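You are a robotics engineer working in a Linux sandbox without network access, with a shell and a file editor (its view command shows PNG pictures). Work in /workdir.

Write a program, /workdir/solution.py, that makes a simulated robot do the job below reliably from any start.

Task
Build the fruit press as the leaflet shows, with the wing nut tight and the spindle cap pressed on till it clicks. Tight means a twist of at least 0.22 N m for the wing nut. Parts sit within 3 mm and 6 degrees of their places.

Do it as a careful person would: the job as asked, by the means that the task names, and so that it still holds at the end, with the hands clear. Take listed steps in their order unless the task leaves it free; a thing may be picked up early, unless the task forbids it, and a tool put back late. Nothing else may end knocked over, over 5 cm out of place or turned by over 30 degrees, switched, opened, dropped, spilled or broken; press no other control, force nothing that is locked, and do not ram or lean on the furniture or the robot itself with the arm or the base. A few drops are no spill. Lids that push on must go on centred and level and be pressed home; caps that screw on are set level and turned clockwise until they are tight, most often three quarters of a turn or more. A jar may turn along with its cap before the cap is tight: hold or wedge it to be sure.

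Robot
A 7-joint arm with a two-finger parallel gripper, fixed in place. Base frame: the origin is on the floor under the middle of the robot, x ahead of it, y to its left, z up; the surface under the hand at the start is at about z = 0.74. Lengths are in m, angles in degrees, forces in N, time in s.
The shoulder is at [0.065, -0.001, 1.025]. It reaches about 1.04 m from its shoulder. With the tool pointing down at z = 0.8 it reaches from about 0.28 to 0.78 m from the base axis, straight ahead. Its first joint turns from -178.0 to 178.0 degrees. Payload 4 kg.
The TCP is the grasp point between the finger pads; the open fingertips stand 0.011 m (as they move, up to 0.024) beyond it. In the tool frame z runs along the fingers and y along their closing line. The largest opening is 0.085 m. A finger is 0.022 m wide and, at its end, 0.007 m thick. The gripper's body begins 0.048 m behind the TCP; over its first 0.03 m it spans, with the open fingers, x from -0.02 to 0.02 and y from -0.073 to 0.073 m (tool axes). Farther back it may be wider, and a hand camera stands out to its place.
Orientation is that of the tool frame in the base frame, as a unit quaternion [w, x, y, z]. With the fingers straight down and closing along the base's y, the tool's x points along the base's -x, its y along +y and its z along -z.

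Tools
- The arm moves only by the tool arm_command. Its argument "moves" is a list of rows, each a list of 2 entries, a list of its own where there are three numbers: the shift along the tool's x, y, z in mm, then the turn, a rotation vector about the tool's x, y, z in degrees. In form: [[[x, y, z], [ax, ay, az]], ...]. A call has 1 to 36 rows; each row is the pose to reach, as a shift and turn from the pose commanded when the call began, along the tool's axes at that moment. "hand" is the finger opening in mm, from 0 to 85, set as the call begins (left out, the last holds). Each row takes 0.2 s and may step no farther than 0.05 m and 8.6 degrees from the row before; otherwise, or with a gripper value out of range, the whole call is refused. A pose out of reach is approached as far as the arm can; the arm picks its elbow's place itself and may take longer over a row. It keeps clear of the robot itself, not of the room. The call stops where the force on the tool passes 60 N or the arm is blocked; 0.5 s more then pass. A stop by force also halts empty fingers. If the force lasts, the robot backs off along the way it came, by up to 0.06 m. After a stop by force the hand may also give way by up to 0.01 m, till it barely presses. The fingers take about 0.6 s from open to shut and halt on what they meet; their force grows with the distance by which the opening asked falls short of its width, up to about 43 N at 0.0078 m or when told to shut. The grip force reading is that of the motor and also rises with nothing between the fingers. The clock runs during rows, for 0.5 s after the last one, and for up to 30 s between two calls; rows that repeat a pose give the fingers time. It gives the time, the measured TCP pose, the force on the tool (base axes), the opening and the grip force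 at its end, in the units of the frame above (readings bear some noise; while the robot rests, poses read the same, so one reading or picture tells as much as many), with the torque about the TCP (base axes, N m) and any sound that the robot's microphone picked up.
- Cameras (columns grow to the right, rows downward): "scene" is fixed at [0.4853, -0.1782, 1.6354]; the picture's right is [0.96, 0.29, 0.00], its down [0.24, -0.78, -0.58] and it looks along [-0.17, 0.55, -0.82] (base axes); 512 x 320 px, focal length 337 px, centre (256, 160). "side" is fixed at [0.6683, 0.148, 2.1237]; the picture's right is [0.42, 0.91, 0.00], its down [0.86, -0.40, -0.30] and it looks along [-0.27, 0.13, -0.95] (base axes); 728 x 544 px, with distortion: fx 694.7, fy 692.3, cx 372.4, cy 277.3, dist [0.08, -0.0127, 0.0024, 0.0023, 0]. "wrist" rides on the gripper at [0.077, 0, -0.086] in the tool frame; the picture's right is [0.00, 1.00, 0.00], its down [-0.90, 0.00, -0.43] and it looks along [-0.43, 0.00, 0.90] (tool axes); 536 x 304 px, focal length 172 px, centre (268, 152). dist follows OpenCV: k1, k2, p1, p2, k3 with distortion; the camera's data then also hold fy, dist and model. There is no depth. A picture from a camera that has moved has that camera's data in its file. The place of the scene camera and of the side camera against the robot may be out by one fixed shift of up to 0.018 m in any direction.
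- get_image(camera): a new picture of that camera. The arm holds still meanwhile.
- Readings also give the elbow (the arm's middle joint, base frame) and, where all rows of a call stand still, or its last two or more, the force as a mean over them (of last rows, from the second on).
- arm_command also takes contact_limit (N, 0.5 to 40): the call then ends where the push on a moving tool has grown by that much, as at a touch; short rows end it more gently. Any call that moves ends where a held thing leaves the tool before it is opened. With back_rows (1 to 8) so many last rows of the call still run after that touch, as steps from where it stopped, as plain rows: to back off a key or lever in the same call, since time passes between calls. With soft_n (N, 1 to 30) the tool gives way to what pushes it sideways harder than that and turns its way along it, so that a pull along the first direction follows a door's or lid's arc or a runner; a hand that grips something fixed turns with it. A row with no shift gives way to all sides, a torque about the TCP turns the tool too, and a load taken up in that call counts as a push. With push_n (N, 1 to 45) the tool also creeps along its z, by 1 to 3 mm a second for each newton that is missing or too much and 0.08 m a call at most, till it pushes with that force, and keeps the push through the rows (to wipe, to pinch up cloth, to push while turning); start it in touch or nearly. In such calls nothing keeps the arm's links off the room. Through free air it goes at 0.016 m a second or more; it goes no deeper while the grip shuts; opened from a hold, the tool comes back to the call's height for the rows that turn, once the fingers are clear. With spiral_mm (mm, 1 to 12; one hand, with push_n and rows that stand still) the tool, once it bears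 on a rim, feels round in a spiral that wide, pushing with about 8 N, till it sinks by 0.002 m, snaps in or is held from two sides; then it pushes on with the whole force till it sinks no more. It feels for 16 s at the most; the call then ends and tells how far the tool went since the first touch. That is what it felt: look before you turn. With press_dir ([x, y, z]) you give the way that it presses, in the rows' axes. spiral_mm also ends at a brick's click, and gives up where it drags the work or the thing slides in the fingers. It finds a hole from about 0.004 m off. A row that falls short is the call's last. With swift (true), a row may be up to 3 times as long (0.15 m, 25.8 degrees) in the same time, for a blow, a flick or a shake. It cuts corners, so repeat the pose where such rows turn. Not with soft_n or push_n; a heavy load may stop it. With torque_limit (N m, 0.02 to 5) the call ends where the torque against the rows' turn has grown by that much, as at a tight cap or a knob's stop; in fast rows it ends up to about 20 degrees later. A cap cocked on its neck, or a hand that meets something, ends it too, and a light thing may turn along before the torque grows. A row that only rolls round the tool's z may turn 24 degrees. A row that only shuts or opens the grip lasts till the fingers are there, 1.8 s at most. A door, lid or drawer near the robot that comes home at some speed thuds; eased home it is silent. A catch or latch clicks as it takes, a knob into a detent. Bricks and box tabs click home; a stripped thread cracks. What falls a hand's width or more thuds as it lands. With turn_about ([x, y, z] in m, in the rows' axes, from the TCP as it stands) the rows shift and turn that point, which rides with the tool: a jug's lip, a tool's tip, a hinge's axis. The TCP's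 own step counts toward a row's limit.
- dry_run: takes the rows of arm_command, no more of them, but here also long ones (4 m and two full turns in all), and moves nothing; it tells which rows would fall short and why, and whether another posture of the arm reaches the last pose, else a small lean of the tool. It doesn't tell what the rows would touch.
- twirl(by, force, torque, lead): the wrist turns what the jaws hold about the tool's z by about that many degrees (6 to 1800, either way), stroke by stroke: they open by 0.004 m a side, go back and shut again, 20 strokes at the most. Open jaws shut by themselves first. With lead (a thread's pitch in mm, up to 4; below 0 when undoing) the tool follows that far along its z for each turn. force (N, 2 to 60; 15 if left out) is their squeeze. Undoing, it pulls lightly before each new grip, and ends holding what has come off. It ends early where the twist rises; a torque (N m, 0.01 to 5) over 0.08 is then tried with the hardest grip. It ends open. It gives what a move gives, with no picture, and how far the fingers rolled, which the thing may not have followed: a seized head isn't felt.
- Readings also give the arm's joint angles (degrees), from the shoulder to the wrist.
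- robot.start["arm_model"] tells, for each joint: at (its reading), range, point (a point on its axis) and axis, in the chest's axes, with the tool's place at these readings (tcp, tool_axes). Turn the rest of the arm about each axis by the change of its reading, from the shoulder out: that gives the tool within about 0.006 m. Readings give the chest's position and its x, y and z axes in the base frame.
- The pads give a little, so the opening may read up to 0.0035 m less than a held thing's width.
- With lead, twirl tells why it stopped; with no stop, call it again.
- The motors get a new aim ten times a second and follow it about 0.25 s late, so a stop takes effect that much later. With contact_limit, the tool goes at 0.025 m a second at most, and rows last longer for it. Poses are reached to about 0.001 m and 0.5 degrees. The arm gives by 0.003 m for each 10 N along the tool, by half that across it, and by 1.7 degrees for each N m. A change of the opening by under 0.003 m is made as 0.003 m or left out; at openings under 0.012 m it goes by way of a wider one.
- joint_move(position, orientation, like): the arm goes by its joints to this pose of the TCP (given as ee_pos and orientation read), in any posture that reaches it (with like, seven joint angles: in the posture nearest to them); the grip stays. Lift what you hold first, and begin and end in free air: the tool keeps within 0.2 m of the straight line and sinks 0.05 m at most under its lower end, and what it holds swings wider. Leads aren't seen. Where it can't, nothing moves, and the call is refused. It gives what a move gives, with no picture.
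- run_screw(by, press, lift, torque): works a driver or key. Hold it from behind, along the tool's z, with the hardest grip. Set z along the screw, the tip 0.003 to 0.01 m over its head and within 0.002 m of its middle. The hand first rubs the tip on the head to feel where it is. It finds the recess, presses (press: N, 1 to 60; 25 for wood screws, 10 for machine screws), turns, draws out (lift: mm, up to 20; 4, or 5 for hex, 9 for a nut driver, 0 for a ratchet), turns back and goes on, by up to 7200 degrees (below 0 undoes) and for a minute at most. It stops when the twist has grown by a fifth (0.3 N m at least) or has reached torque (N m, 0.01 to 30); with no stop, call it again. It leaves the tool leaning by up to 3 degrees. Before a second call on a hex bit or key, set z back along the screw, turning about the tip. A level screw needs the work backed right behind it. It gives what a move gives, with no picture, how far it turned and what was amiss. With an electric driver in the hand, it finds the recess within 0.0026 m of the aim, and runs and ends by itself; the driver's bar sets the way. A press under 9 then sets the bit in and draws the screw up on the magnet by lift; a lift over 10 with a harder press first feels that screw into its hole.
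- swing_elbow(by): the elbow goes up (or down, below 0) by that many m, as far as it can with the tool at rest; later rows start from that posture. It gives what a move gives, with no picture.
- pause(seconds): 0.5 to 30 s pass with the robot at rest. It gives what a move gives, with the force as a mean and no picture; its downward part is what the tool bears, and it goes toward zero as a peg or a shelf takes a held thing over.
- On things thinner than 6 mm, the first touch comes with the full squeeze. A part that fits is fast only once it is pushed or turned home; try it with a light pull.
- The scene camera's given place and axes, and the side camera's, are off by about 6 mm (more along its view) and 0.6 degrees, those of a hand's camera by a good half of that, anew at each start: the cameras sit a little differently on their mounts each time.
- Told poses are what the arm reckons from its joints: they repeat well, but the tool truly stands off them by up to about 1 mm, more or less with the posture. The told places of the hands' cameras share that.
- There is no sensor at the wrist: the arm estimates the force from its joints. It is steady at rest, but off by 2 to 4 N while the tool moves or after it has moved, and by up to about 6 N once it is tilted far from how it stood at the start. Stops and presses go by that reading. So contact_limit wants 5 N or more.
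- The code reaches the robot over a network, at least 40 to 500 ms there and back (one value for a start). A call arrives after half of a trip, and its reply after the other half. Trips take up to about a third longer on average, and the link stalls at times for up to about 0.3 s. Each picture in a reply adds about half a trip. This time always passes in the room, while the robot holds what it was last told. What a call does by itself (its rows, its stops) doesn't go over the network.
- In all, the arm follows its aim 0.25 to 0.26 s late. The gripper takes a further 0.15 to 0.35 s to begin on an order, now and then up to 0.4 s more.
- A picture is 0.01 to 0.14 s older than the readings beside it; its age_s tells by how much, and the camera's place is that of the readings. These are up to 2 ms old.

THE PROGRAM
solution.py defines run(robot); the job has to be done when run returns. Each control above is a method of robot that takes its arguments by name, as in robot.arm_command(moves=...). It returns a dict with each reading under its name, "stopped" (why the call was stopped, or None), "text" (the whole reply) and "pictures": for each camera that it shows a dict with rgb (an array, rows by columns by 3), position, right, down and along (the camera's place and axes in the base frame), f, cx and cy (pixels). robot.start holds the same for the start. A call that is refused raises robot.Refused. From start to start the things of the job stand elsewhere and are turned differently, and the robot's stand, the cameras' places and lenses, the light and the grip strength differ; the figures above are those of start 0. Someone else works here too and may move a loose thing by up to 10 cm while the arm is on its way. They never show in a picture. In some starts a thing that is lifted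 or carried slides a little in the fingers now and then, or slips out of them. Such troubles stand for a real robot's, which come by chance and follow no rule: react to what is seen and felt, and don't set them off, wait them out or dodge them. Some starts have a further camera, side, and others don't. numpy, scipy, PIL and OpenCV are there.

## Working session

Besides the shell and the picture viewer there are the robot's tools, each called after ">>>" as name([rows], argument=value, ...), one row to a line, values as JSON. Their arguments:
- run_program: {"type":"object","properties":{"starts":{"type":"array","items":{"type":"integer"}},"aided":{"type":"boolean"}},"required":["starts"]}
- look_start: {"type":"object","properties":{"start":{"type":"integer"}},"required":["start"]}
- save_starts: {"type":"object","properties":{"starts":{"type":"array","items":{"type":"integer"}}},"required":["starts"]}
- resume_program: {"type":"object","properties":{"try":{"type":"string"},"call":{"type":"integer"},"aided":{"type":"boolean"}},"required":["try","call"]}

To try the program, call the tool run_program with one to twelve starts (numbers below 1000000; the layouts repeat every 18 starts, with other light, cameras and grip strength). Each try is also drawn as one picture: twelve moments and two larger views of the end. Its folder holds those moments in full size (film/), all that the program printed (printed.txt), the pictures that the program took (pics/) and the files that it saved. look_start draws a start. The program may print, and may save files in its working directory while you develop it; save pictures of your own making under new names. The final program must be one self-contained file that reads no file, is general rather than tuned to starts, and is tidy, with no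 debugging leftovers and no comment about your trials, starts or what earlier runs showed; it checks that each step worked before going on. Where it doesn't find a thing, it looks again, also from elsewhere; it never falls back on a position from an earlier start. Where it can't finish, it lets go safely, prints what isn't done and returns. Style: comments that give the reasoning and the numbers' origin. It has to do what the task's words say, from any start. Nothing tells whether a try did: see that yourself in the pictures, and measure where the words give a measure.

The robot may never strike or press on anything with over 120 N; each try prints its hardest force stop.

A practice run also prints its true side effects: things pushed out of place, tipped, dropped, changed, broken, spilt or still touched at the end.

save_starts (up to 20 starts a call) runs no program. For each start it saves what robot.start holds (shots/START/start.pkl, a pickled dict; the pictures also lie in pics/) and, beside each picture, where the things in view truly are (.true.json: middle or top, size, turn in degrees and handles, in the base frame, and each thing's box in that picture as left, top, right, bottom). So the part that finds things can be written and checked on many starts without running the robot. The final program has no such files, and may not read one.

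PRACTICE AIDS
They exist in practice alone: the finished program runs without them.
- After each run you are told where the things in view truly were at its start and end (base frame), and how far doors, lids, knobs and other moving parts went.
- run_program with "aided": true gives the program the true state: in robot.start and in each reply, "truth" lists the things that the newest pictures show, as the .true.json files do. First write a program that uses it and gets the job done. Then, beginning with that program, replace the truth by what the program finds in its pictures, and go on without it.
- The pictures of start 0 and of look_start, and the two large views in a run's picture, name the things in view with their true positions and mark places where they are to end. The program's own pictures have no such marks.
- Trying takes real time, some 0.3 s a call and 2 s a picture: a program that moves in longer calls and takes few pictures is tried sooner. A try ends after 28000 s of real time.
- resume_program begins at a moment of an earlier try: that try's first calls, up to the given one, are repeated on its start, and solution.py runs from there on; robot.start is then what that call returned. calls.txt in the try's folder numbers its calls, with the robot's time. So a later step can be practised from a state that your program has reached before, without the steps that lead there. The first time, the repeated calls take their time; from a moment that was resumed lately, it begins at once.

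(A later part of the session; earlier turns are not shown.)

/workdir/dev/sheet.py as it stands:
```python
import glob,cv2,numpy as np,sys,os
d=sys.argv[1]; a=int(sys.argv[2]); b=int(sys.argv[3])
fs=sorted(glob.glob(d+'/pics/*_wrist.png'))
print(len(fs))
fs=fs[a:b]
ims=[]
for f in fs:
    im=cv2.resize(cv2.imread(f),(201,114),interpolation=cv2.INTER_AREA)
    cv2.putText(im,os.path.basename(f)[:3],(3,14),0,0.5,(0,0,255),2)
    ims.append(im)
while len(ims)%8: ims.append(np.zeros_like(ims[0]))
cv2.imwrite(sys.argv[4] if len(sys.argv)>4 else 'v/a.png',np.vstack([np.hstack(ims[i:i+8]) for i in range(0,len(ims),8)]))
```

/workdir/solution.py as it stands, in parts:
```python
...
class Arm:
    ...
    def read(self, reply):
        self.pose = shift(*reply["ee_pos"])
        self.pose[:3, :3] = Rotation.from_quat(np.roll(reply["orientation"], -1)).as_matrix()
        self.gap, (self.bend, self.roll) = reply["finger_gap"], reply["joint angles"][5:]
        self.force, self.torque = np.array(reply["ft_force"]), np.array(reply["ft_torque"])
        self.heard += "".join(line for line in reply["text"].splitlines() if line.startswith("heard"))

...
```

View /workdir/v/a.png

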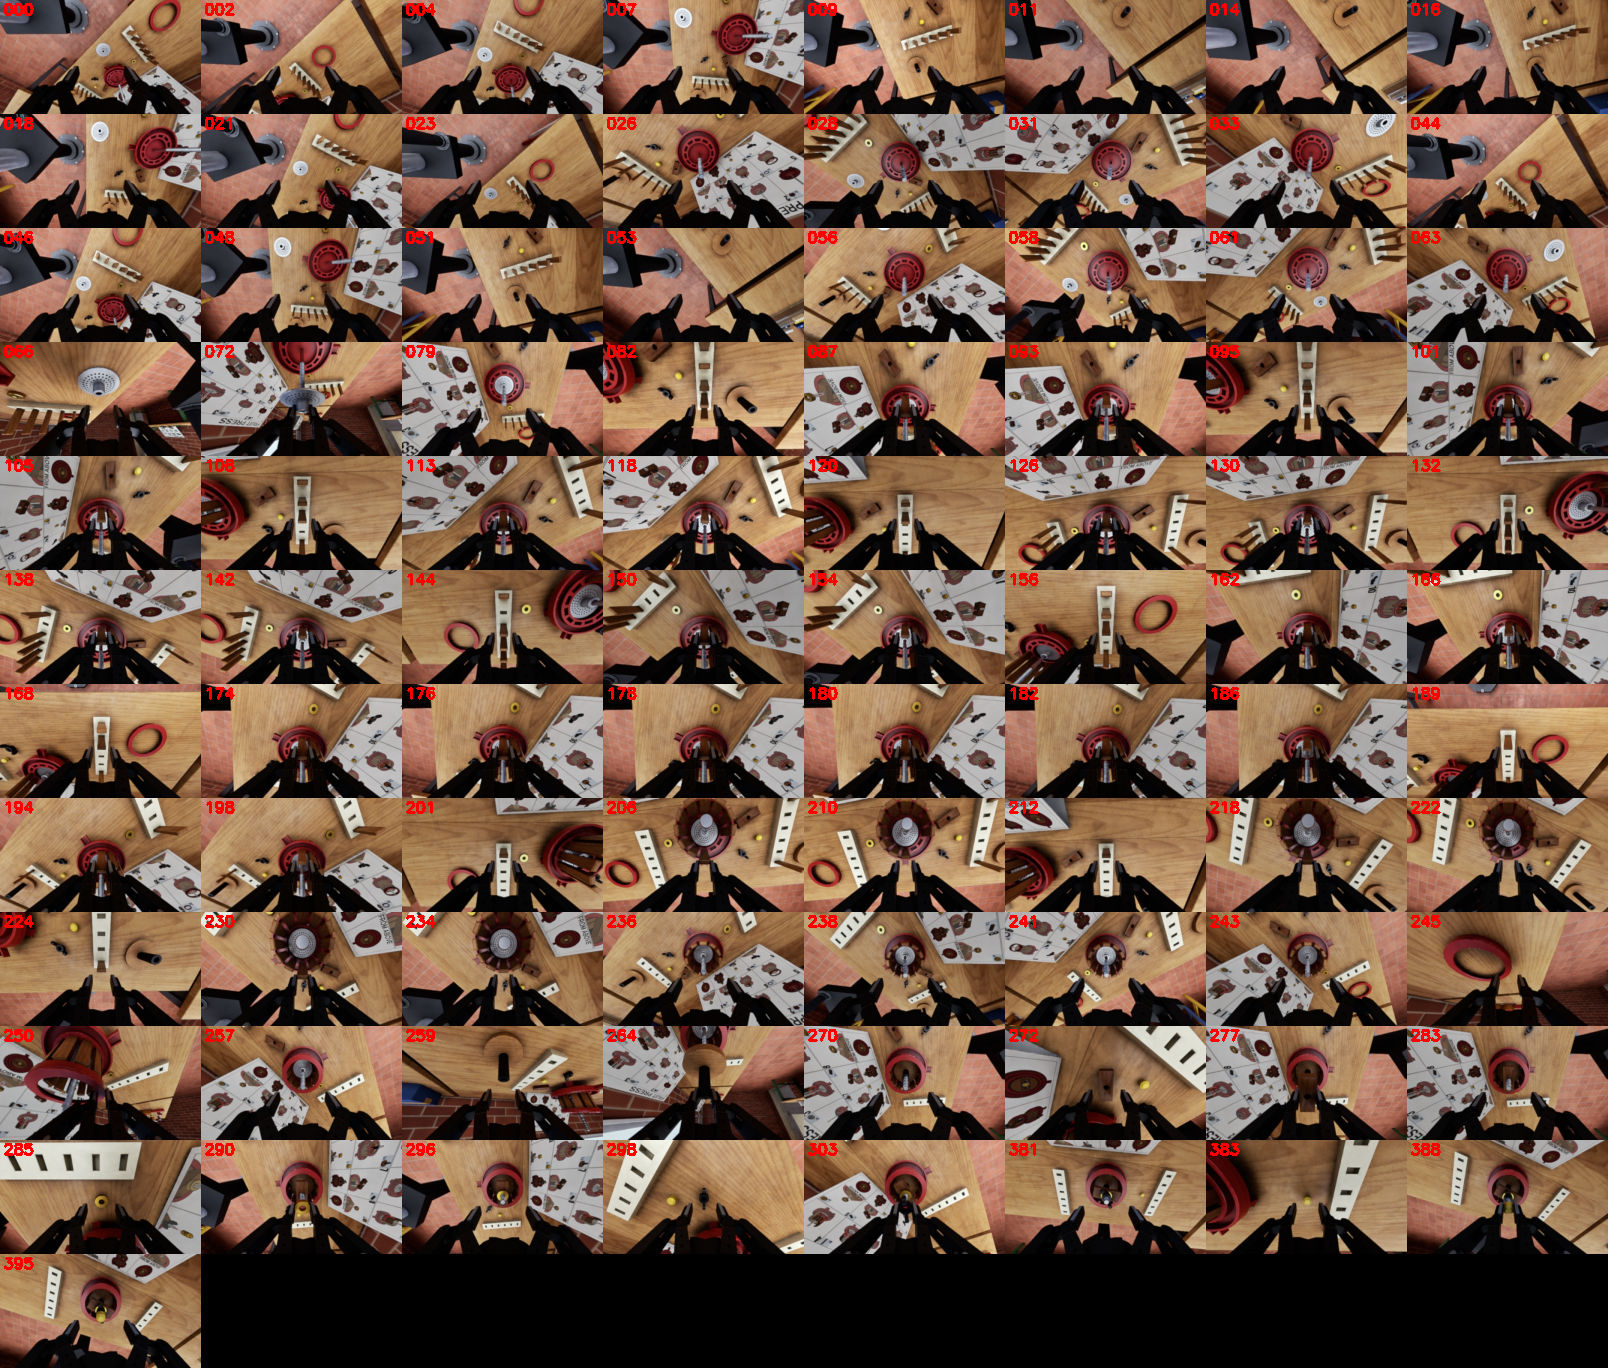

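View /workdir/v/b.png

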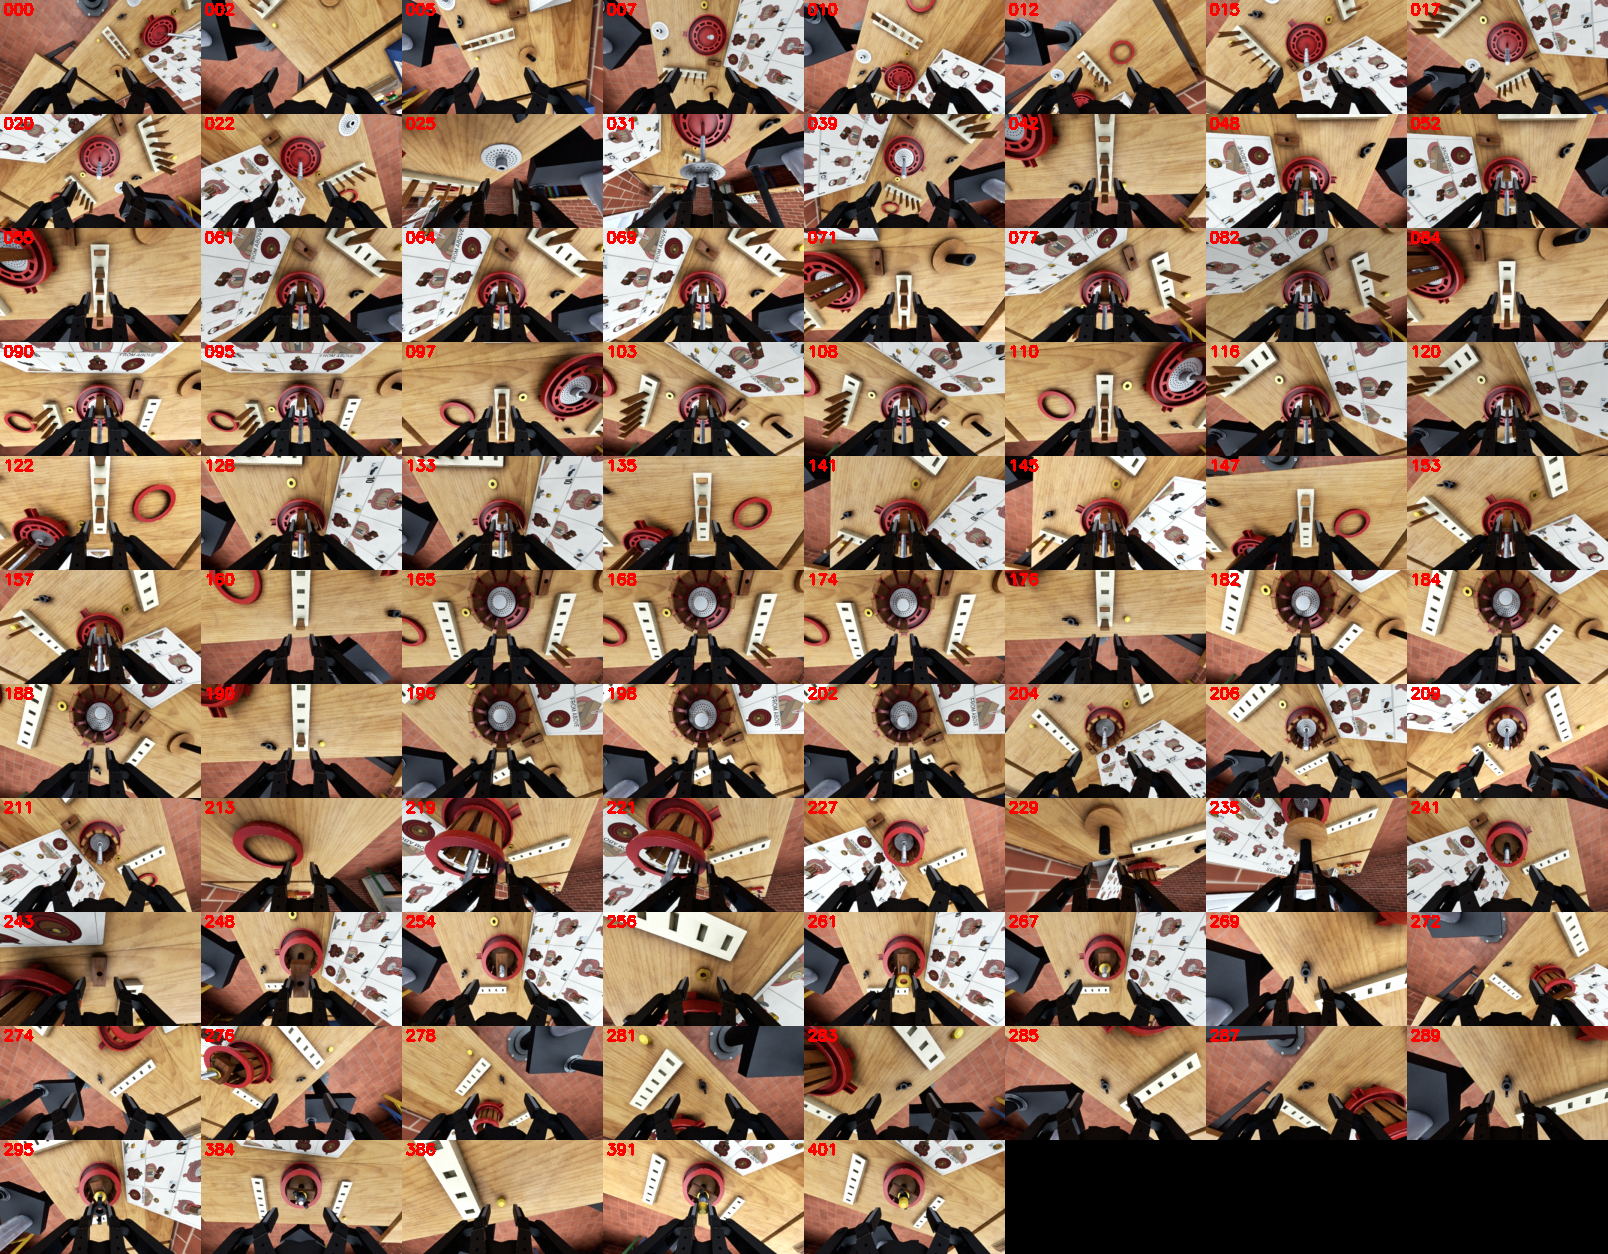

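View /workdir/v/c.png

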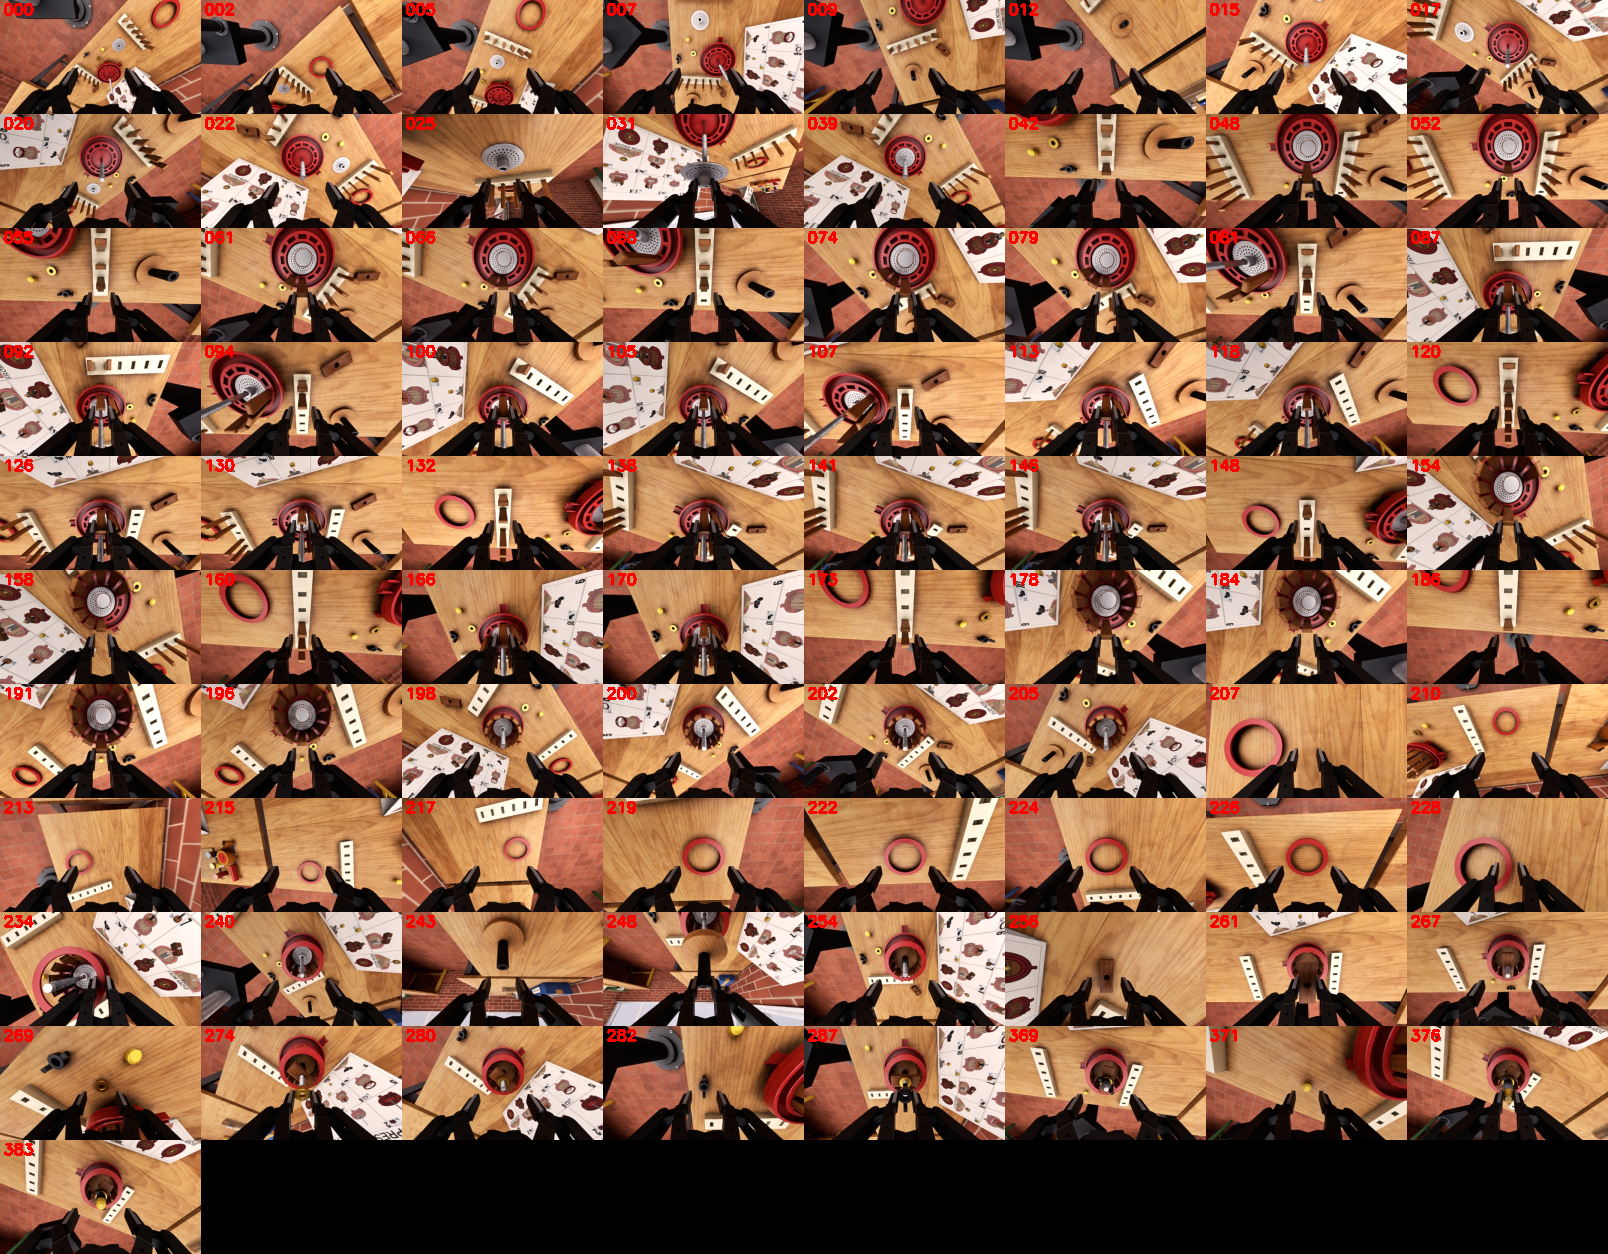

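>>> run_program(starts=[9024,9025,9026,9027,9028,9029,9030,9031,9032,9033,9034,9035])

```text
start 9024: the program ran to its end; ended at 640 s after 315 calls; force stops 0; side effects: none; picture: runs/064_start9024/film.png
truly, at the start (base frame, m): press stand middle [0.329, 0.561, 0.847], turned -122.0 degrees; drain disc middle [0.147, 0.473, 0.752], turned -73.0 degrees; pressing plate middle [0.717, 0.301, 0.782], turned 105.0 degrees; basket hoop middle [0.053, 0.759, 0.748], turned 79.0 degrees; pressing block middle [0.49, 0.421, 0.75], turned -123.0 degrees; thrust collar middle [0.361, 0.21, 0.745], turned -136.0 degrees; oak stave middle [0.216, 0.702, 0.793], turned -43.0 degrees; oak stave middle [0.582, 0.344, 0.793], turned -57.0 degrees; oak stave middle [0.126, 0.605, 0.793], turned -43.0 degrees; oak stave middle [0.471, 0.272, 0.793], turned -57.0 degrees; oak stave middle [0.619, 0.368, 0.793], turned -57.0 degrees; oak stave middle [0.156, 0.637, 0.793], turned -43.0 degrees; oak stave middle [0.508, 0.296, 0.793], turned -57.0 degrees; oak stave middle [0.067, 0.54, 0.793], turned -43.0 degrees; oak stave middle [0.186, 0.669, 0.793], turned -43.0 degrees; oak stave middle [0.545, 0.32, 0.793], turned -57.0 degrees
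truly, at the end (base frame, m): press stand middle [0.329, 0.562, 0.847], turned -122.0 degrees; drain disc middle [0.34, 0.555, 0.794], turned -60.0 degrees; pressing plate middle [0.34, 0.554, 0.848], turned -176.0 degrees; basket hoop middle [0.34, 0.555, 0.872], turned 47.0 degrees; pressing block middle [0.341, 0.555, 0.901], turned -123.0 degrees; thrust collar middle [0.341, 0.554, 0.916], turned -108.0 degrees; oak stave middle [0.313, 0.606, 0.829], turned -153.0 degrees; oak stave middle [0.398, 0.552, 0.829], turned -93.0 degrees; oak stave middle [0.291, 0.586, 0.829], turned -123.0 degrees; oak stave middle [0.337, 0.496, 0.829], turned -2.0 degrees; oak stave middle [0.392, 0.581, 0.829], turned -62.0 degrees; oak stave middle [0.371, 0.604, 0.829], turned -32.0 degrees; oak stave middle [0.367, 0.503, 0.829], turned -152.0 degrees; oak stave middle [0.288, 0.528, 0.829], turned -62.0 degrees; oak stave middle [0.342, 0.613, 0.829], turned -2.0 degrees; oak stave middle [0.389, 0.523, 0.829], turned -123.0 degrees
The fruit press is built.

start 9025: the program ran to its end; ended at 705 s after 364 calls; force stops 0; side effects: none; picture: runs/064_start9025/film.png
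truly, at the start (base frame, m): press stand middle [0.428, 0.474, 0.847], turned -44.0 degrees; drain disc middle [0.194, 0.414, 0.752], turned -41.0 degrees; pressing plate middle [0.652, 0.115, 0.782], turned 3.0 degrees; basket hoop middle [0.104, 0.764, 0.748], turned -158.0 degrees; pressing block middle [0.731, 0.309, 0.75], turned 172.0 degrees; thrust collar middle [0.31, 0.341, 0.745], turned 88.0 degrees; oak stave middle [0.335, 0.745, 0.793], turned -28.0 degrees; oak stave middle [0.613, 0.367, 0.793], turned -34.0 degrees; oak stave middle [0.273, 0.628, 0.793], turned -28.0 degrees; oak stave middle [0.539, 0.258, 0.793], turned -34.0 degrees; oak stave middle [0.638, 0.404, 0.793], turned -34.0 degrees; oak stave middle [0.294, 0.667, 0.793], turned -28.0 degrees; oak stave middle [0.564, 0.294, 0.793], turned -34.0 degrees; oak stave middle [0.232, 0.551, 0.793], turned -28.0 degrees; oak stave middle [0.315, 0.706, 0.793], turned -28.0 degrees; oak stave middle [0.588, 0.331, 0.793], turned -34.0 degrees
truly, at the end (base frame, m): press stand middle [0.428, 0.474, 0.847], turned -44.0 degrees; drain disc middle [0.437, 0.484, 0.794], turned -51.0 degrees; pressing plate middle [0.438, 0.483, 0.848], turned 71.0 degrees; basket hoop middle [0.437, 0.484, 0.872], turned 159.0 degrees; pressing block middle [0.437, 0.482, 0.901], turned 136.0 degrees; thrust collar middle [0.438, 0.483, 0.916], turned 38.0 degrees; oak stave middle [0.395, 0.524, 0.829], turned -134.0 degrees; oak stave middle [0.478, 0.525, 0.829], turned -44.0 degrees; oak stave middle [0.451, 0.54, 0.829], turned -14.0 degrees; oak stave middle [0.453, 0.428, 0.829], turned 16.0 degrees; oak stave middle [0.493, 0.5, 0.829], turned 106.0 degrees; oak stave middle [0.397, 0.442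, 0.829], turned -44.0 degrees; oak stave middle [0.479, 0.443, 0.829], turned -134.0 degrees; oak stave middle [0.381, 0.468, 0.829], turned -74.0 degrees; oak stave middle [0.421, 0.539, 0.829], turned -165.0 degrees; oak stave middle [0.494, 0.469, 0.829], turned -103.0 degrees
The fruit press is built.

start 9026: the program ran to its end; ended at 682 s after 344 calls; force stops 0; side effects: none; picture: runs/064_start9026/film.png
truly, at the start (base frame, m): press stand middle [0.378, 0.498, 0.847], turned -50.0 degrees; drain disc middle [0.155, 0.439, 0.752], turned -39.0 degrees; pressing plate middle [0.511, 0.043, 0.782], turned 143.0 degrees; basket hoop middle [-0.015, 0.733, 0.748], turned -12.0 degrees; pressing block middle [0.308, 0.31, 0.75], turned -12.0 degrees; thrust collar middle [0.2, 0.537, 0.745], turned 38.0 degrees; oak stave middle [0.207, 0.697, 0.793], turned -38.0 degrees; oak stave middle [0.655, 0.303, 0.793], turned -56.0 degrees; oak stave middle [0.125, 0.593, 0.793], turned -38.0 degrees; oak stave middle [0.546, 0.228, 0.793], turned -56.0 degrees; oak stave middle [0.692, 0.328, 0.793], turned -56.0 degrees; oak stave middle [0.152, 0.628, 0.793], turned -38.0 degrees; oak stave middle [0.583, 0.253, 0.793], turned -56.0 degrees; oak stave middle [0.07, 0.524, 0.793], turned -38.0 degrees; oak stave middle [0.179, 0.663, 0.793], turned -38.0 degrees; oak stave middle [0.619, 0.278, 0.793], turned -56.0 degrees
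truly, at the end (base frame, m): press stand middle [0.378, 0.498, 0.847], turned -50.0 degrees; drain disc middle [0.388, 0.505, 0.794], turned -30.0 degrees; pressing plate middle [0.388, 0.506, 0.848], turned -147.0 degrees; basket hoop middle [0.388, 0.506, 0.872], turned -77.0 degrees; pressing block middle [0.388, 0.506, 0.901], turned -50.0 degrees; thrust collar middle [0.389, 0.506, 0.916], turned 18.0 degrees; oak stave middle [0.378, 0.563, 0.829], turned -170.0 degrees; oak stave middle [0.433, 0.543, 0.829], turned -50.0 degrees; oak stave middle [0.333, 0.526, 0.829], turned -110.0 degrees; oak stave middle [0.425, 0.461, 0.829], turned -140.0 degrees; oak stave middle [0.368, 0.451, 0.829], turned -20.0 degrees; oak stave middle [0.35, 0.55, 0.829], turned 40.0 degrees; oak stave middle [0.443, 0.486, 0.829], turned -109.0 degrees; oak stave middle [0.343, 0.469, 0.829], turned -50.0 degrees; oak stave middle [0.408, 0.561, 0.829], turned -21.0 degrees; oak stave middle [0.445, 0.516, 0.829], turned -80.0 degrees
The fruit press is built.

start 9027: the program ran to its end; ended at 739 s after 353 calls; force stops 0; side effects: none; picture: runs/064_start9027/film.png
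truly, at the start (base frame, m): press stand middle [0.45, 0.441, 0.847], turned -38.0 degrees; drain disc middle [0.144, 0.413, 0.752], turned -47.0 degrees; pressing plate middle [0.617, 0.074, 0.782], turned 69.0 degrees; basket hoop middle [0.038, 0.655, 0.748], turned 37.0 degrees; pressing block middle [0.483, 0.265, 0.75], turned 44.0 degrees; thrust collar middle [0.327, 0.605, 0.745], turned -33.0 degrees; oak stave middle [0.292, 0.708, 0.793], turned -38.0 degrees; oak stave middle [0.592, 0.259, 0.793], turned -48.0 degrees; oak stave middle [0.211, 0.603, 0.793], turned -38.0 degrees; oak stave middle [0.494, 0.171, 0.793], turned -48.0 degrees; oak stave middle [0.625, 0.289, 0.793], turned -48.0 degrees; oak stave middle [0.238, 0.638, 0.793], turned -38.0 degrees; oak stave middle [0.527, 0.2, 0.793], turned -48.0 degrees; oak stave middle [0.157, 0.533, 0.793], turned -38.0 degrees; oak stave middle [0.265, 0.673, 0.793], turned -38.0 degrees; oak stave middle [0.559, 0.23, 0.793], turned -48.0 degrees
truly, at the end (base frame, m): press stand middle [0.45, 0.441, 0.847], turned -38.0 degrees; drain disc middle [0.458, 0.451, 0.794], turned -69.0 degrees; pressing plate middle [0.458, 0.452, 0.848], turned 91.0 degrees; basket hoop middle [0.458, 0.452, 0.872], turned 1.0 degrees; pressing block middle [0.457, 0.452, 0.901], turned 142.0 degrees; thrust collar middle [0.457, 0.452, 0.916], turned -41.0 degrees; oak stave middle [0.437, 0.505, 0.829], turned -158.0 degrees; oak stave middle [0.516, 0.444, 0.829], turned -98.0 degrees; oak stave middle [0.466, 0.509, 0.829], turned -8.0 degrees; oak stave middle [0.45, 0.394, 0.829], turned -8.0 degrees; oak stave middle [0.512, 0.473, 0.829], turned -67.0 degrees; oak stave middle [0.494, 0.497,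 0.829], turned -38.0 degrees; oak stave middle [0.48, 0.398, 0.829], turned 22.0 degrees; oak stave middle [0.401, 0.459, 0.829], turned -97.0 degrees; oak stave middle [0.404, 0.429, 0.829], turned -67.0 degrees; oak stave middle [0.504, 0.416, 0.829], turned -128.0 degrees
The fruit press is built.

start 9028: the program ran to its end; ended at 729 s after 350 calls; force stops 0; side effects: none; picture: runs/064_start9028/film.png
truly, at the start (base frame, m): press stand middle [0.424, 0.436, 0.847], turned -50.0 degrees; drain disc middle [0.2, 0.372, 0.752], turned -39.0 degrees; pressing plate middle [0.654, 0.054, 0.782], turned -43.0 degrees; basket hoop middle [0.067, 0.655, 0.748], turned -88.0 degrees; pressing block middle [0.731, 0.301, 0.75], turned 9.0 degrees; thrust collar middle [0.374, 0.144, 0.745], turned 33.0 degrees; oak stave middle [0.33, 0.66, 0.793], turned -46.0 degrees; oak stave middle [0.538, 0.318, 0.793], turned -43.0 degrees; oak stave middle [0.235, 0.568, 0.793], turned -46.0 degrees; oak stave middle [0.448, 0.222, 0.793], turned -43.0 degrees; oak stave middle [0.569, 0.35, 0.793], turned -43.0 degrees; oak stave middle [0.266, 0.599, 0.793], turned -46.0 degrees; oak stave middle [0.478, 0.254, 0.793], turned -43.0 degrees; oak stave middle [0.171, 0.507, 0.793], turned -46.0 degrees; oak stave middle [0.298, 0.629, 0.793], turned -46.0 degrees; oak stave middle [0.508, 0.286, 0.793], turned -43.0 degrees
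truly, at the end (base frame, m): press stand middle [0.424, 0.436, 0.847], turned -50.0 degrees; drain disc middle [0.433, 0.445, 0.794], turned -10.0 degrees; pressing plate middle [0.433, 0.444, 0.848], turned 17.0 degrees; basket hoop middle [0.434, 0.443, 0.872], turned -140.0 degrees; pressing block middle [0.433, 0.443, 0.901], turned -50.0 degrees; thrust collar middle [0.434, 0.443, 0.916], turned 63.0 degrees; oak stave middle [0.424, 0.501, 0.829], turned -170.0 degrees; oak stave middle [0.488, 0.424, 0.829], turned -110.0 degrees; oak stave middle [0.396, 0.489, 0.829], turned 39.0 degrees; oak stave middle [0.414, 0.39, 0.829], turned -20.0 degrees; oak stave middle [0.491, 0.454, 0.829], turned -80.0 degrees; oak stave middle [0.478, 0.482, 0.829], turned -51.0 degrees; oak stave middle [0.443, 0.387, 0.829], turned 10.0 degrees; oak stave middle [0.376, 0.434, 0.829], turned -80.0 degrees; oak stave middle [0.453, 0.499, 0.829], turned -20.0 degrees; oak stave middle [0.471, 0.399, 0.829], turned -140.0 degrees
The fruit press is built.

start 9029: the program ran to its end; ended at 1523 s after 616 calls; force stops 0; side effects: none; picture: runs/064_start9029/film.png
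truly, at the start (base frame, m): press stand middle [0.358, 0.601, 0.847], turned 55.0 degrees; drain disc middle [0.202, 0.447, 0.752], turned -38.0 degrees; pressing plate middle [0.73, 0.249, 0.782], turned -144.0 degrees; basket hoop middle [-0.041, 0.731, 0.748], turned -126.0 degrees; pressing block middle [0.431, 0.367, 0.75], turned -50.0 degrees; thrust collar middle [0.08, 0.477, 0.745], turned -149.0 degrees; oak stave middle [0.258, 0.784, 0.793], turned -38.0 degrees; oak stave middle [0.575, 0.372, 0.793], turned -42.0 degrees; oak stave middle [0.176, 0.68, 0.793], turned -38.0 degrees; oak stave middle [0.486, 0.274, 0.793], turned -42.0 degrees; oak stave middle [0.605, 0.405, 0.793], turned -42.0 degrees; oak stave middle [0.203, 0.715, 0.793], turned -38.0 degrees; oak stave middle [0.516, 0.307, 0.793], turned -42.0 degrees; oak stave middle [0.122, 0.611, 0.793], turned -38.0 degrees; oak stave middle [0.23, 0.749, 0.793], turned -38.0 degrees; oak stave middle [0.545, 0.34, 0.793], turned -42.0 degrees
truly, at the end (base frame, m): press stand middle [0.462, 0.533, 0.847], turned 50.0 degrees; drain disc middle [0.452, 0.542, 0.794], turned -63.0 degrees; pressing plate middle [0.452, 0.542, 0.848], turned -109.0 degrees; basket hoop middle [0.452, 0.542, 0.872], turned -167.0 degrees; pressing block middle [0.453, 0.542, 0.901], turned -131.0 degrees; thrust collar middle [0.452, 0.542, 0.916], turned -174.0 degrees; oak stave middle [0.414, 0.497, 0.829], turned -40.0 degrees; oak stave middle [0.509, 0.531, 0.829], turned -100.0 degrees; oak stave middle [0.432, 0.596, 0.829], turned 20.0 degrees; oak stave middle [0.442, 0.484, 0.829], turned -11.0 degrees; oak stave middle [0.507, 0.561, 0.829], turned -71.0 degrees; oak stave middle [0.463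, 0.599, 0.829], turned -10.0 degrees; oak stave middle [0.471, 0.487, 0.829], turned 20.0 degrees; oak stave middle [0.397, 0.522, 0.829], turned -70.0 degrees; oak stave middle [0.408, 0.579, 0.829], turned -131.0 degrees; oak stave middle [0.496, 0.504, 0.829], turned -131.0 degrees
The fruit press is built.

start 9030: the program ran to its end; ended at 712 s after 327 calls; force stops 0; side effects: none; picture: runs/064_start9030/film.png
truly, at the start (base frame, m): press stand middle [0.326, 0.555, 0.847], turned 27.0 degrees; drain disc middle [0.146, 0.433, 0.752], turned -54.0 degrees; pressing plate middle [0.593, 0.205, 0.782], turned 137.0 degrees; basket hoop middle [0.056, 0.746, 0.748], turned -64.0 degrees; pressing block middle [0.58, 0.45, 0.75], turned -6.0 degrees; thrust collar middle [-0.002, 0.48, 0.745], turned -25.0 degrees; oak stave middle [0.201, 0.682, 0.793], turned -45.0 degrees; oak stave middle [0.49, 0.336, 0.793], turned -58.0 degrees; oak stave middle [0.108, 0.589, 0.793], turned -45.0 degrees; oak stave middle [0.378, 0.267, 0.793], turned -58.0 degrees; oak stave middle [0.528, 0.359, 0.793], turned -58.0 degrees; oak stave middle [0.139, 0.62, 0.793], turned -45.0 degrees; oak stave middle [0.415, 0.29, 0.793], turned -58.0 degrees; oak stave middle [0.046, 0.527, 0.793], turned -45.0 degrees; oak stave middle [0.17, 0.651, 0.793], turned -45.0 degrees; oak stave middle [0.453, 0.313, 0.793], turned -58.0 degrees
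truly, at the end (base frame, m): press stand middle [0.326, 0.555, 0.847], turned 27.0 degrees; drain disc middle [0.32, 0.568, 0.794], turned -74.0 degrees; pressing plate middle [0.32, 0.567, 0.848], turned 167.0 degrees; basket hoop middle [0.32, 0.567, 0.872], turned -82.0 degrees; pressing block middle [0.32, 0.567, 0.901], turned 26.0 degrees; thrust collar middle [0.319, 0.567, 0.916], turned -59.0 degrees; oak stave middle [0.353, 0.615, 0.829], turned -34.0 degrees; oak stave middle [0.379, 0.564, 0.829], turned -93.0 degrees; oak stave middle [0.272, 0.599, 0.829], turned -123.0 degrees; oak stave middle [0.317, 0.509, 0.829], turned -3.0 degrees; oak stave middle [0.372, 0.592, 0.829], turned -64.0 degrees; oak stave middle [0.294, 0.619, 0.829], turned 27.0 degrees; oak stave middle [0.347, 0.515, 0.829], turned -154.0 degrees; oak stave middle [0.269, 0.541, 0.829], turned -62.0 degrees; oak stave middle [0.324, 0.625, 0.829], turned -4.0 degrees; oak stave middle [0.369, 0.535, 0.829], turned -123.0 degrees
The fruit press is built.

start 9031: the program ran to its end; ended at 661 s after 326 calls; force stops 0; side effects: none; picture: runs/064_start9031/film.png
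truly, at the start (base frame, m): press stand middle [0.453, 0.459, 0.847], turned -55.0 degrees; drain disc middle [0.261, 0.359, 0.752], turned -42.0 degrees; pressing plate middle [0.711, 0.109, 0.782], turned 129.0 degrees; basket hoop middle [0.131, 0.679, 0.748], turned -62.0 degrees; pressing block middle [0.556, 0.269, 0.75], turned -116.0 degrees; thrust collar middle [0.449, 0.249, 0.745], turned -121.0 degrees; oak stave middle [0.338, 0.583, 0.793], turned -49.0 degrees; oak stave middle [0.706, 0.281, 0.793], turned -43.0 degrees; oak stave middle [0.238, 0.497, 0.793], turned -49.0 degrees; oak stave middle [0.616, 0.184, 0.793], turned -43.0 degrees; oak stave middle [0.736, 0.313, 0.793], turned -43.0 degrees; oak stave middle [0.272, 0.526, 0.793], turned -49.0 degrees; oak stave middle [0.646, 0.216, 0.793], turned -43.0 degrees; oak stave middle [0.172, 0.439, 0.793], turned -49.0 degrees; oak stave middle [0.305, 0.555, 0.793], turned -49.0 degrees; oak stave middle [0.676, 0.248, 0.793], turned -43.0 degrees
truly, at the end (base frame, m): press stand middle [0.453, 0.459, 0.847], turned -55.0 degrees; drain disc middle [0.464, 0.467, 0.794], turned -52.0 degrees; pressing plate middle [0.464, 0.467, 0.848], turned 164.0 degrees; basket hoop middle [0.464, 0.467, 0.872], turned -87.0 degrees; pressing block middle [0.463, 0.468, 0.901], turned -55.0 degrees; thrust collar middle [0.464, 0.467, 0.916], turned -101.0 degrees; oak stave middle [0.488, 0.519, 0.829], turned -24.0 degrees; oak stave middle [0.439, 0.414, 0.829], turned -25.0 degrees; oak stave middle [0.411, 0.491, 0.829], turned -114.0 degrees; oak stave middle [0.497, 0.419, 0.829], turned 36.0 degrees; oak stave middle [0.521, 0.472, 0.829], turned 96.0 degrees; oak stave middle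 [0.43, 0.514, 0.829], turned 35.0 degrees; oak stave middle [0.516, 0.442, 0.829], turned -114.0 degrees; oak stave middle [0.416, 0.433, 0.829], turned -55.0 degrees; oak stave middle [0.458, 0.524, 0.829], turned 5.0 degrees; oak stave middle [0.511, 0.5, 0.829], turned -55.0 degrees
The fruit press is built.

start 9032: the program ran to its end; ended at 804 s after 348 calls; force stops 0; side effects: none; picture: runs/064_start9032/film.png
truly, at the start (base frame, m): press stand middle [0.399, 0.459, 0.847], turned -48.0 degrees; drain disc middle [0.223, 0.3, 0.752], turned 20.0 degrees; pressing plate middle [0.714, 0.247, 0.782], turned 172.0 degrees; basket hoop middle [0.05, 0.698, 0.748], turned -40.0 degrees; pressing block middle [0.553, 0.403, 0.75], turned 39.0 degrees; thrust collar middle [0.29, 0.55, 0.745], turned 103.0 degrees; oak stave middle [0.25, 0.619, 0.793], turned -50.0 degrees; oak stave middle [0.532, 0.27, 0.793], turned -47.0 degrees; oak stave middle [0.15, 0.534, 0.793], turned -50.0 degrees; oak stave middle [0.435, 0.181, 0.793], turned -47.0 degrees; oak stave middle [0.565, 0.3, 0.793], turned -47.0 degrees; oak stave middle [0.183, 0.562, 0.793], turned -50.0 degrees; oak stave middle [0.468, 0.211, 0.793], turned -47.0 degrees; oak stave middle [0.083, 0.477, 0.793], turned -50.0 degrees; oak stave middle [0.216, 0.591, 0.793], turned -50.0 degrees; oak stave middle [0.5, 0.241, 0.793], turned -47.0 degrees
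truly, at the end (base frame, m): press stand middle [0.399, 0.459, 0.847], turned -48.0 degrees; drain disc middle [0.409, 0.467, 0.794], turned 17.0 degrees; pressing plate middle [0.409, 0.467, 0.848], turned 169.0 degrees; basket hoop middle [0.408, 0.468, 0.872], turned -73.0 degrees; pressing block middle [0.407, 0.467, 0.901], turned 131.0 degrees; thrust collar middle [0.407, 0.467, 0.916], turned 84.0 degrees; oak stave middle [0.427, 0.522, 0.829], turned -18.0 degrees; oak stave middle [0.452, 0.506, 0.829], turned -49.0 degrees; oak stave middle [0.353, 0.486, 0.829], turned -108.0 degrees; oak stave middle [0.42, 0.41, 0.829], turned 12.0 degrees; oak stave middle [0.465, 0.479, 0.829], turned -78.0 degrees; oak stave middle [0.37, 0.511, 0.829], turned -138.0 degrees; oak stave middle [0.446, 0.424, 0.829], turned -139.0 degrees; oak stave middle [0.365, 0.429, 0.829], turned -48.0 degrees; oak stave middle [0.397, 0.524, 0.829], turned 11.0 degrees; oak stave middle [0.464, 0.449, 0.829], turned -109.0 degrees
The fruit press is built.

start 9033: the program ran to its end; ended at 670 s after 351 calls; force stops 0; side effects: none; picture: runs/064_start9033/film.png
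truly, at the start (base frame, m): press stand middle [0.359, 0.451, 0.847], turned -46.0 degrees; drain disc middle [0.182, 0.362, 0.752], turned 55.0 degrees; pressing plate middle [0.761, 0.218, 0.782], turned -67.0 degrees; basket hoop middle [0.029, 0.69, 0.748], turned -60.0 degrees; pressing block middle [0.519, 0.384, 0.75], turned -143.0 degrees; thrust collar middle [0.321, 0.647, 0.745], turned -143.0 degrees; oak stave middle [0.227, 0.666, 0.793], turned -47.0 degrees; oak stave middle [0.518, 0.268, 0.793], turned -45.0 degrees; oak stave middle [0.131, 0.575, 0.793], turned -47.0 degrees; oak stave middle [0.425, 0.174, 0.793], turned -45.0 degrees; oak stave middle [0.549, 0.299, 0.793], turned -45.0 degrees; oak stave middle [0.163, 0.605, 0.793], turned -47.0 degrees; oak stave middle [0.456, 0.205, 0.793], turned -45.0 degrees; oak stave middle [0.066, 0.515, 0.793], turned -47.0 degrees; oak stave middle [0.195, 0.635, 0.793], turned -47.0 degrees; oak stave middle [0.487, 0.236, 0.793], turned -45.0 degrees
truly, at the end (base frame, m): press stand middle [0.359, 0.451, 0.847], turned -46.0 degrees; drain disc middle [0.369, 0.46, 0.794], turned 69.0 degrees; pressing plate middle [0.369, 0.46, 0.848], turned -54.0 degrees; basket hoop middle [0.369, 0.461, 0.872], turned -91.0 degrees; pressing block middle [0.369, 0.461, 0.901], turned -47.0 degrees; thrust collar middle [0.369, 0.461, 0.916], turned -160.0 degrees; oak stave middle [0.411, 0.5, 0.829], turned -47.0 degrees; oak stave middle [0.425, 0.444, 0.829], turned -107.0 degrees; oak stave middle [0.329, 0.503, 0.829], turned -137.0 degrees; oak stave middle [0.353, 0.405, 0.829], turned -16.0 degrees; oak stave middle [0.425, 0.474, 0.829], turned -77.0 degrees; oak stave middle [0.355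, 0.516, 0.829], turned 14.0 degrees; oak stave middle [0.382, 0.404, 0.829], turned 14.0 degrees; oak stave middle [0.312, 0.446, 0.829], turned -77.0 degrees; oak stave middle [0.385, 0.516, 0.829], turned -16.0 degrees; oak stave middle [0.409, 0.418, 0.829], turned -136.0 degrees
The fruit press is built.

start 9034: the program ran to its end; ended at 818 s after 370 calls; force stops 0; side effects: none; picture: runs/064_start9034/film.png
truly, at the start (base frame, m): press stand middle [0.522, 0.436, 0.847], turned -135.0 degrees; drain disc middle [0.323, 0.487, 0.752], turned -35.0 degrees; pressing plate middle [0.669, 0.11, 0.782], turned 164.0 degrees; basket hoop middle [0.143, 0.723, 0.748], turned 32.0 degrees; pressing block middle [0.755, 0.306, 0.75], turned 168.0 degrees; thrust collar middle [0.425, 0.346, 0.745], turned -63.0 degrees; oak stave middle [0.319, 0.659, 0.793], turned -41.0 degrees; oak stave middle [0.623, 0.308, 0.793], turned -44.0 degrees; oak stave middle [0.233, 0.559, 0.793], turned -41.0 degrees; oak stave middle [0.532, 0.213, 0.793], turned -44.0 degrees; oak stave middle [0.653, 0.34, 0.793], turned -44.0 degrees; oak stave middle [0.262, 0.592, 0.793], turned -41.0 degrees; oak stave middle [0.562, 0.244, 0.793], turned -44.0 degrees; oak stave middle [0.175, 0.492, 0.793], turned -41.0 degrees; oak stave middle [0.29, 0.625, 0.793], turned -41.0 degrees; oak stave middle [0.592, 0.276, 0.793], turned -44.0 degrees
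truly, at the end (base frame, m): press stand middle [0.518, 0.502, 0.847], turned -138.0 degrees; drain disc middle [0.527, 0.494, 0.794], turned -37.0 degrees; pressing plate middle [0.527, 0.493, 0.848], turned -176.0 degrees; basket hoop middle [0.527, 0.494, 0.872], turned -16.0 degrees; pressing block middle [0.527, 0.494, 0.901], turned -138.0 degrees; thrust collar middle [0.527, 0.493, 0.916], turned -25.0 degrees; oak stave middle [0.545, 0.548, 0.829], turned -18.0 degrees; oak stave middle [0.582, 0.474, 0.829], turned -108.0 degrees; oak stave middle [0.472, 0.511, 0.829], turned -107.0 degrees; oak stave middle [0.539, 0.436, 0.829], turned 12.0 degrees; oak stave middle [0.584, 0.505, 0.829], turned -78.0 degrees; oak stave middle [0.488, 0.536, 0.829], turned 42.0 degrees; oak stave middle [0.565, 0.449, 0.829], turned -138.0 degrees; oak stave middle [0.483, 0.454, 0.829], turned -48.0 degrees; oak stave middle [0.514, 0.55, 0.829], turned 12.0 degrees; oak stave middle [0.57, 0.532, 0.829], turned -48.0 degrees
The fruit press is built.

start 9035: the program ran to its end; ended at 705 s after 352 calls; force stops 0; side effects: none; picture: runs/064_start9035/film.png
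truly, at the start (base frame, m): press stand middle [0.375, 0.585, 0.847], turned -135.0 degrees; drain disc middle [0.258, 0.453, 0.752], turned -52.0 degrees; pressing plate middle [0.552, 0.153, 0.782], turned 63.0 degrees; basket hoop middle [0.06, 0.75, 0.748], turned 73.0 degrees; pressing block middle [0.56, 0.493, 0.75], turned 169.0 degrees; thrust collar middle [0.363, 0.392, 0.745], turned 173.0 degrees; oak stave middle [0.328, 0.769, 0.793], turned -42.0 degrees; oak stave middle [0.504, 0.377, 0.793], turned -35.0 degrees; oak stave middle [0.24, 0.671, 0.793], turned -42.0 degrees; oak stave middle [0.428, 0.269, 0.793], turned -35.0 degrees; oak stave middle [0.529, 0.413, 0.793], turned -35.0 degrees; oak stave middle [0.269, 0.704, 0.793], turned -42.0 degrees; oak stave middle [0.453, 0.305, 0.793], turned -35.0 degrees; oak stave middle [0.18, 0.606, 0.793], turned -42.0 degrees; oak stave middle [0.299, 0.736, 0.793], turned -42.0 degrees; oak stave middle [0.479, 0.341, 0.793], turned -35.0 degrees
truly, at the end (base frame, m): press stand middle [0.375, 0.585, 0.847], turned -136.0 degrees; drain disc middle [0.385, 0.576, 0.794], turned -45.0 degrees; pressing plate middle [0.384, 0.576, 0.848], turned 94.0 degrees; basket hoop middle [0.385, 0.576, 0.872], turned 42.0 degrees; pressing block middle [0.384, 0.577, 0.901], turned -135.0 degrees; thrust collar middle [0.385, 0.576, 0.916], turned -171.0 degrees; oak stave middle [0.343, 0.535, 0.829], turned -46.0 degrees; oak stave middle [0.426, 0.617, 0.829], turned -45.0 degrees; oak stave middle [0.4, 0.632, 0.829], turned -16.0 degrees; oak stave middle [0.399, 0.52, 0.829], turned 15.0 degrees; oak stave middle [0.441, 0.591, 0.829], turned -76.0 degrees; oak stave middle [0.344, 0.617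, 0.829], turned -136.0 degrees; oak stave middle [0.425, 0.535, 0.829], turned 45.0 degrees; oak stave middle [0.328, 0.562, 0.829], turned -76.0 degrees; oak stave middle [0.328, 0.592, 0.829], turned -106.0 degrees; oak stave middle [0.441, 0.56, 0.829], turned -106.0 degrees
The fruit press is built.
```

```bash
cd /workdir; md5sum solution.py runs/064_start9029/solution.py; python3 - <<'E'
import glob,cv2,numpy as np
ims=[]
for s in range(9024,9036):
    d=f'runs/064_start{s}'
    f=sorted(glob.glob(d+'/pics/*_wrist.png'))[-1]
    im=cv2.imread(f)
    cv2.putText(im,str(s),(5,20),0,0.7,(0,0,255),2)
    ims.append(im)
    print(s,len(glob.glob(d+'/pics/*_wrist.png')),open(d+'/printed.txt').read().strip())
rows=[np.hstack(ims[i:i+3]) for i in range(0,12,3)]
cv2.imwrite('v/a.png',np.vstack(rows))
E
python3 dev/sheet.py runs/064_start9029 0 88 v/b.png; python3 dev/sheet.py runs/064_start9029 88 1000 v/c.png
```

```text
be9d25a844ef38ddf3fb459e0cfe6b1b  solution.py
be9d25a844ef38ddf3fb459e0cfe6b1b  runs/064_start9029/solution.py
9024 71 The fruit press is built.
9025 89 The fruit press is built.
9026 82 The fruit press is built.
9027 81 The fruit press is built.
9028 79 The fruit press is built.
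9029 208 The fruit press is built.
9030 73 The fruit press is built.
9031 74 The fruit press is built.
9032 76 The fruit press is built.
9033 77 The fruit press is built.
9034 91 The fruit press is built.
9035 78 The fruit press is built.
208
208
```

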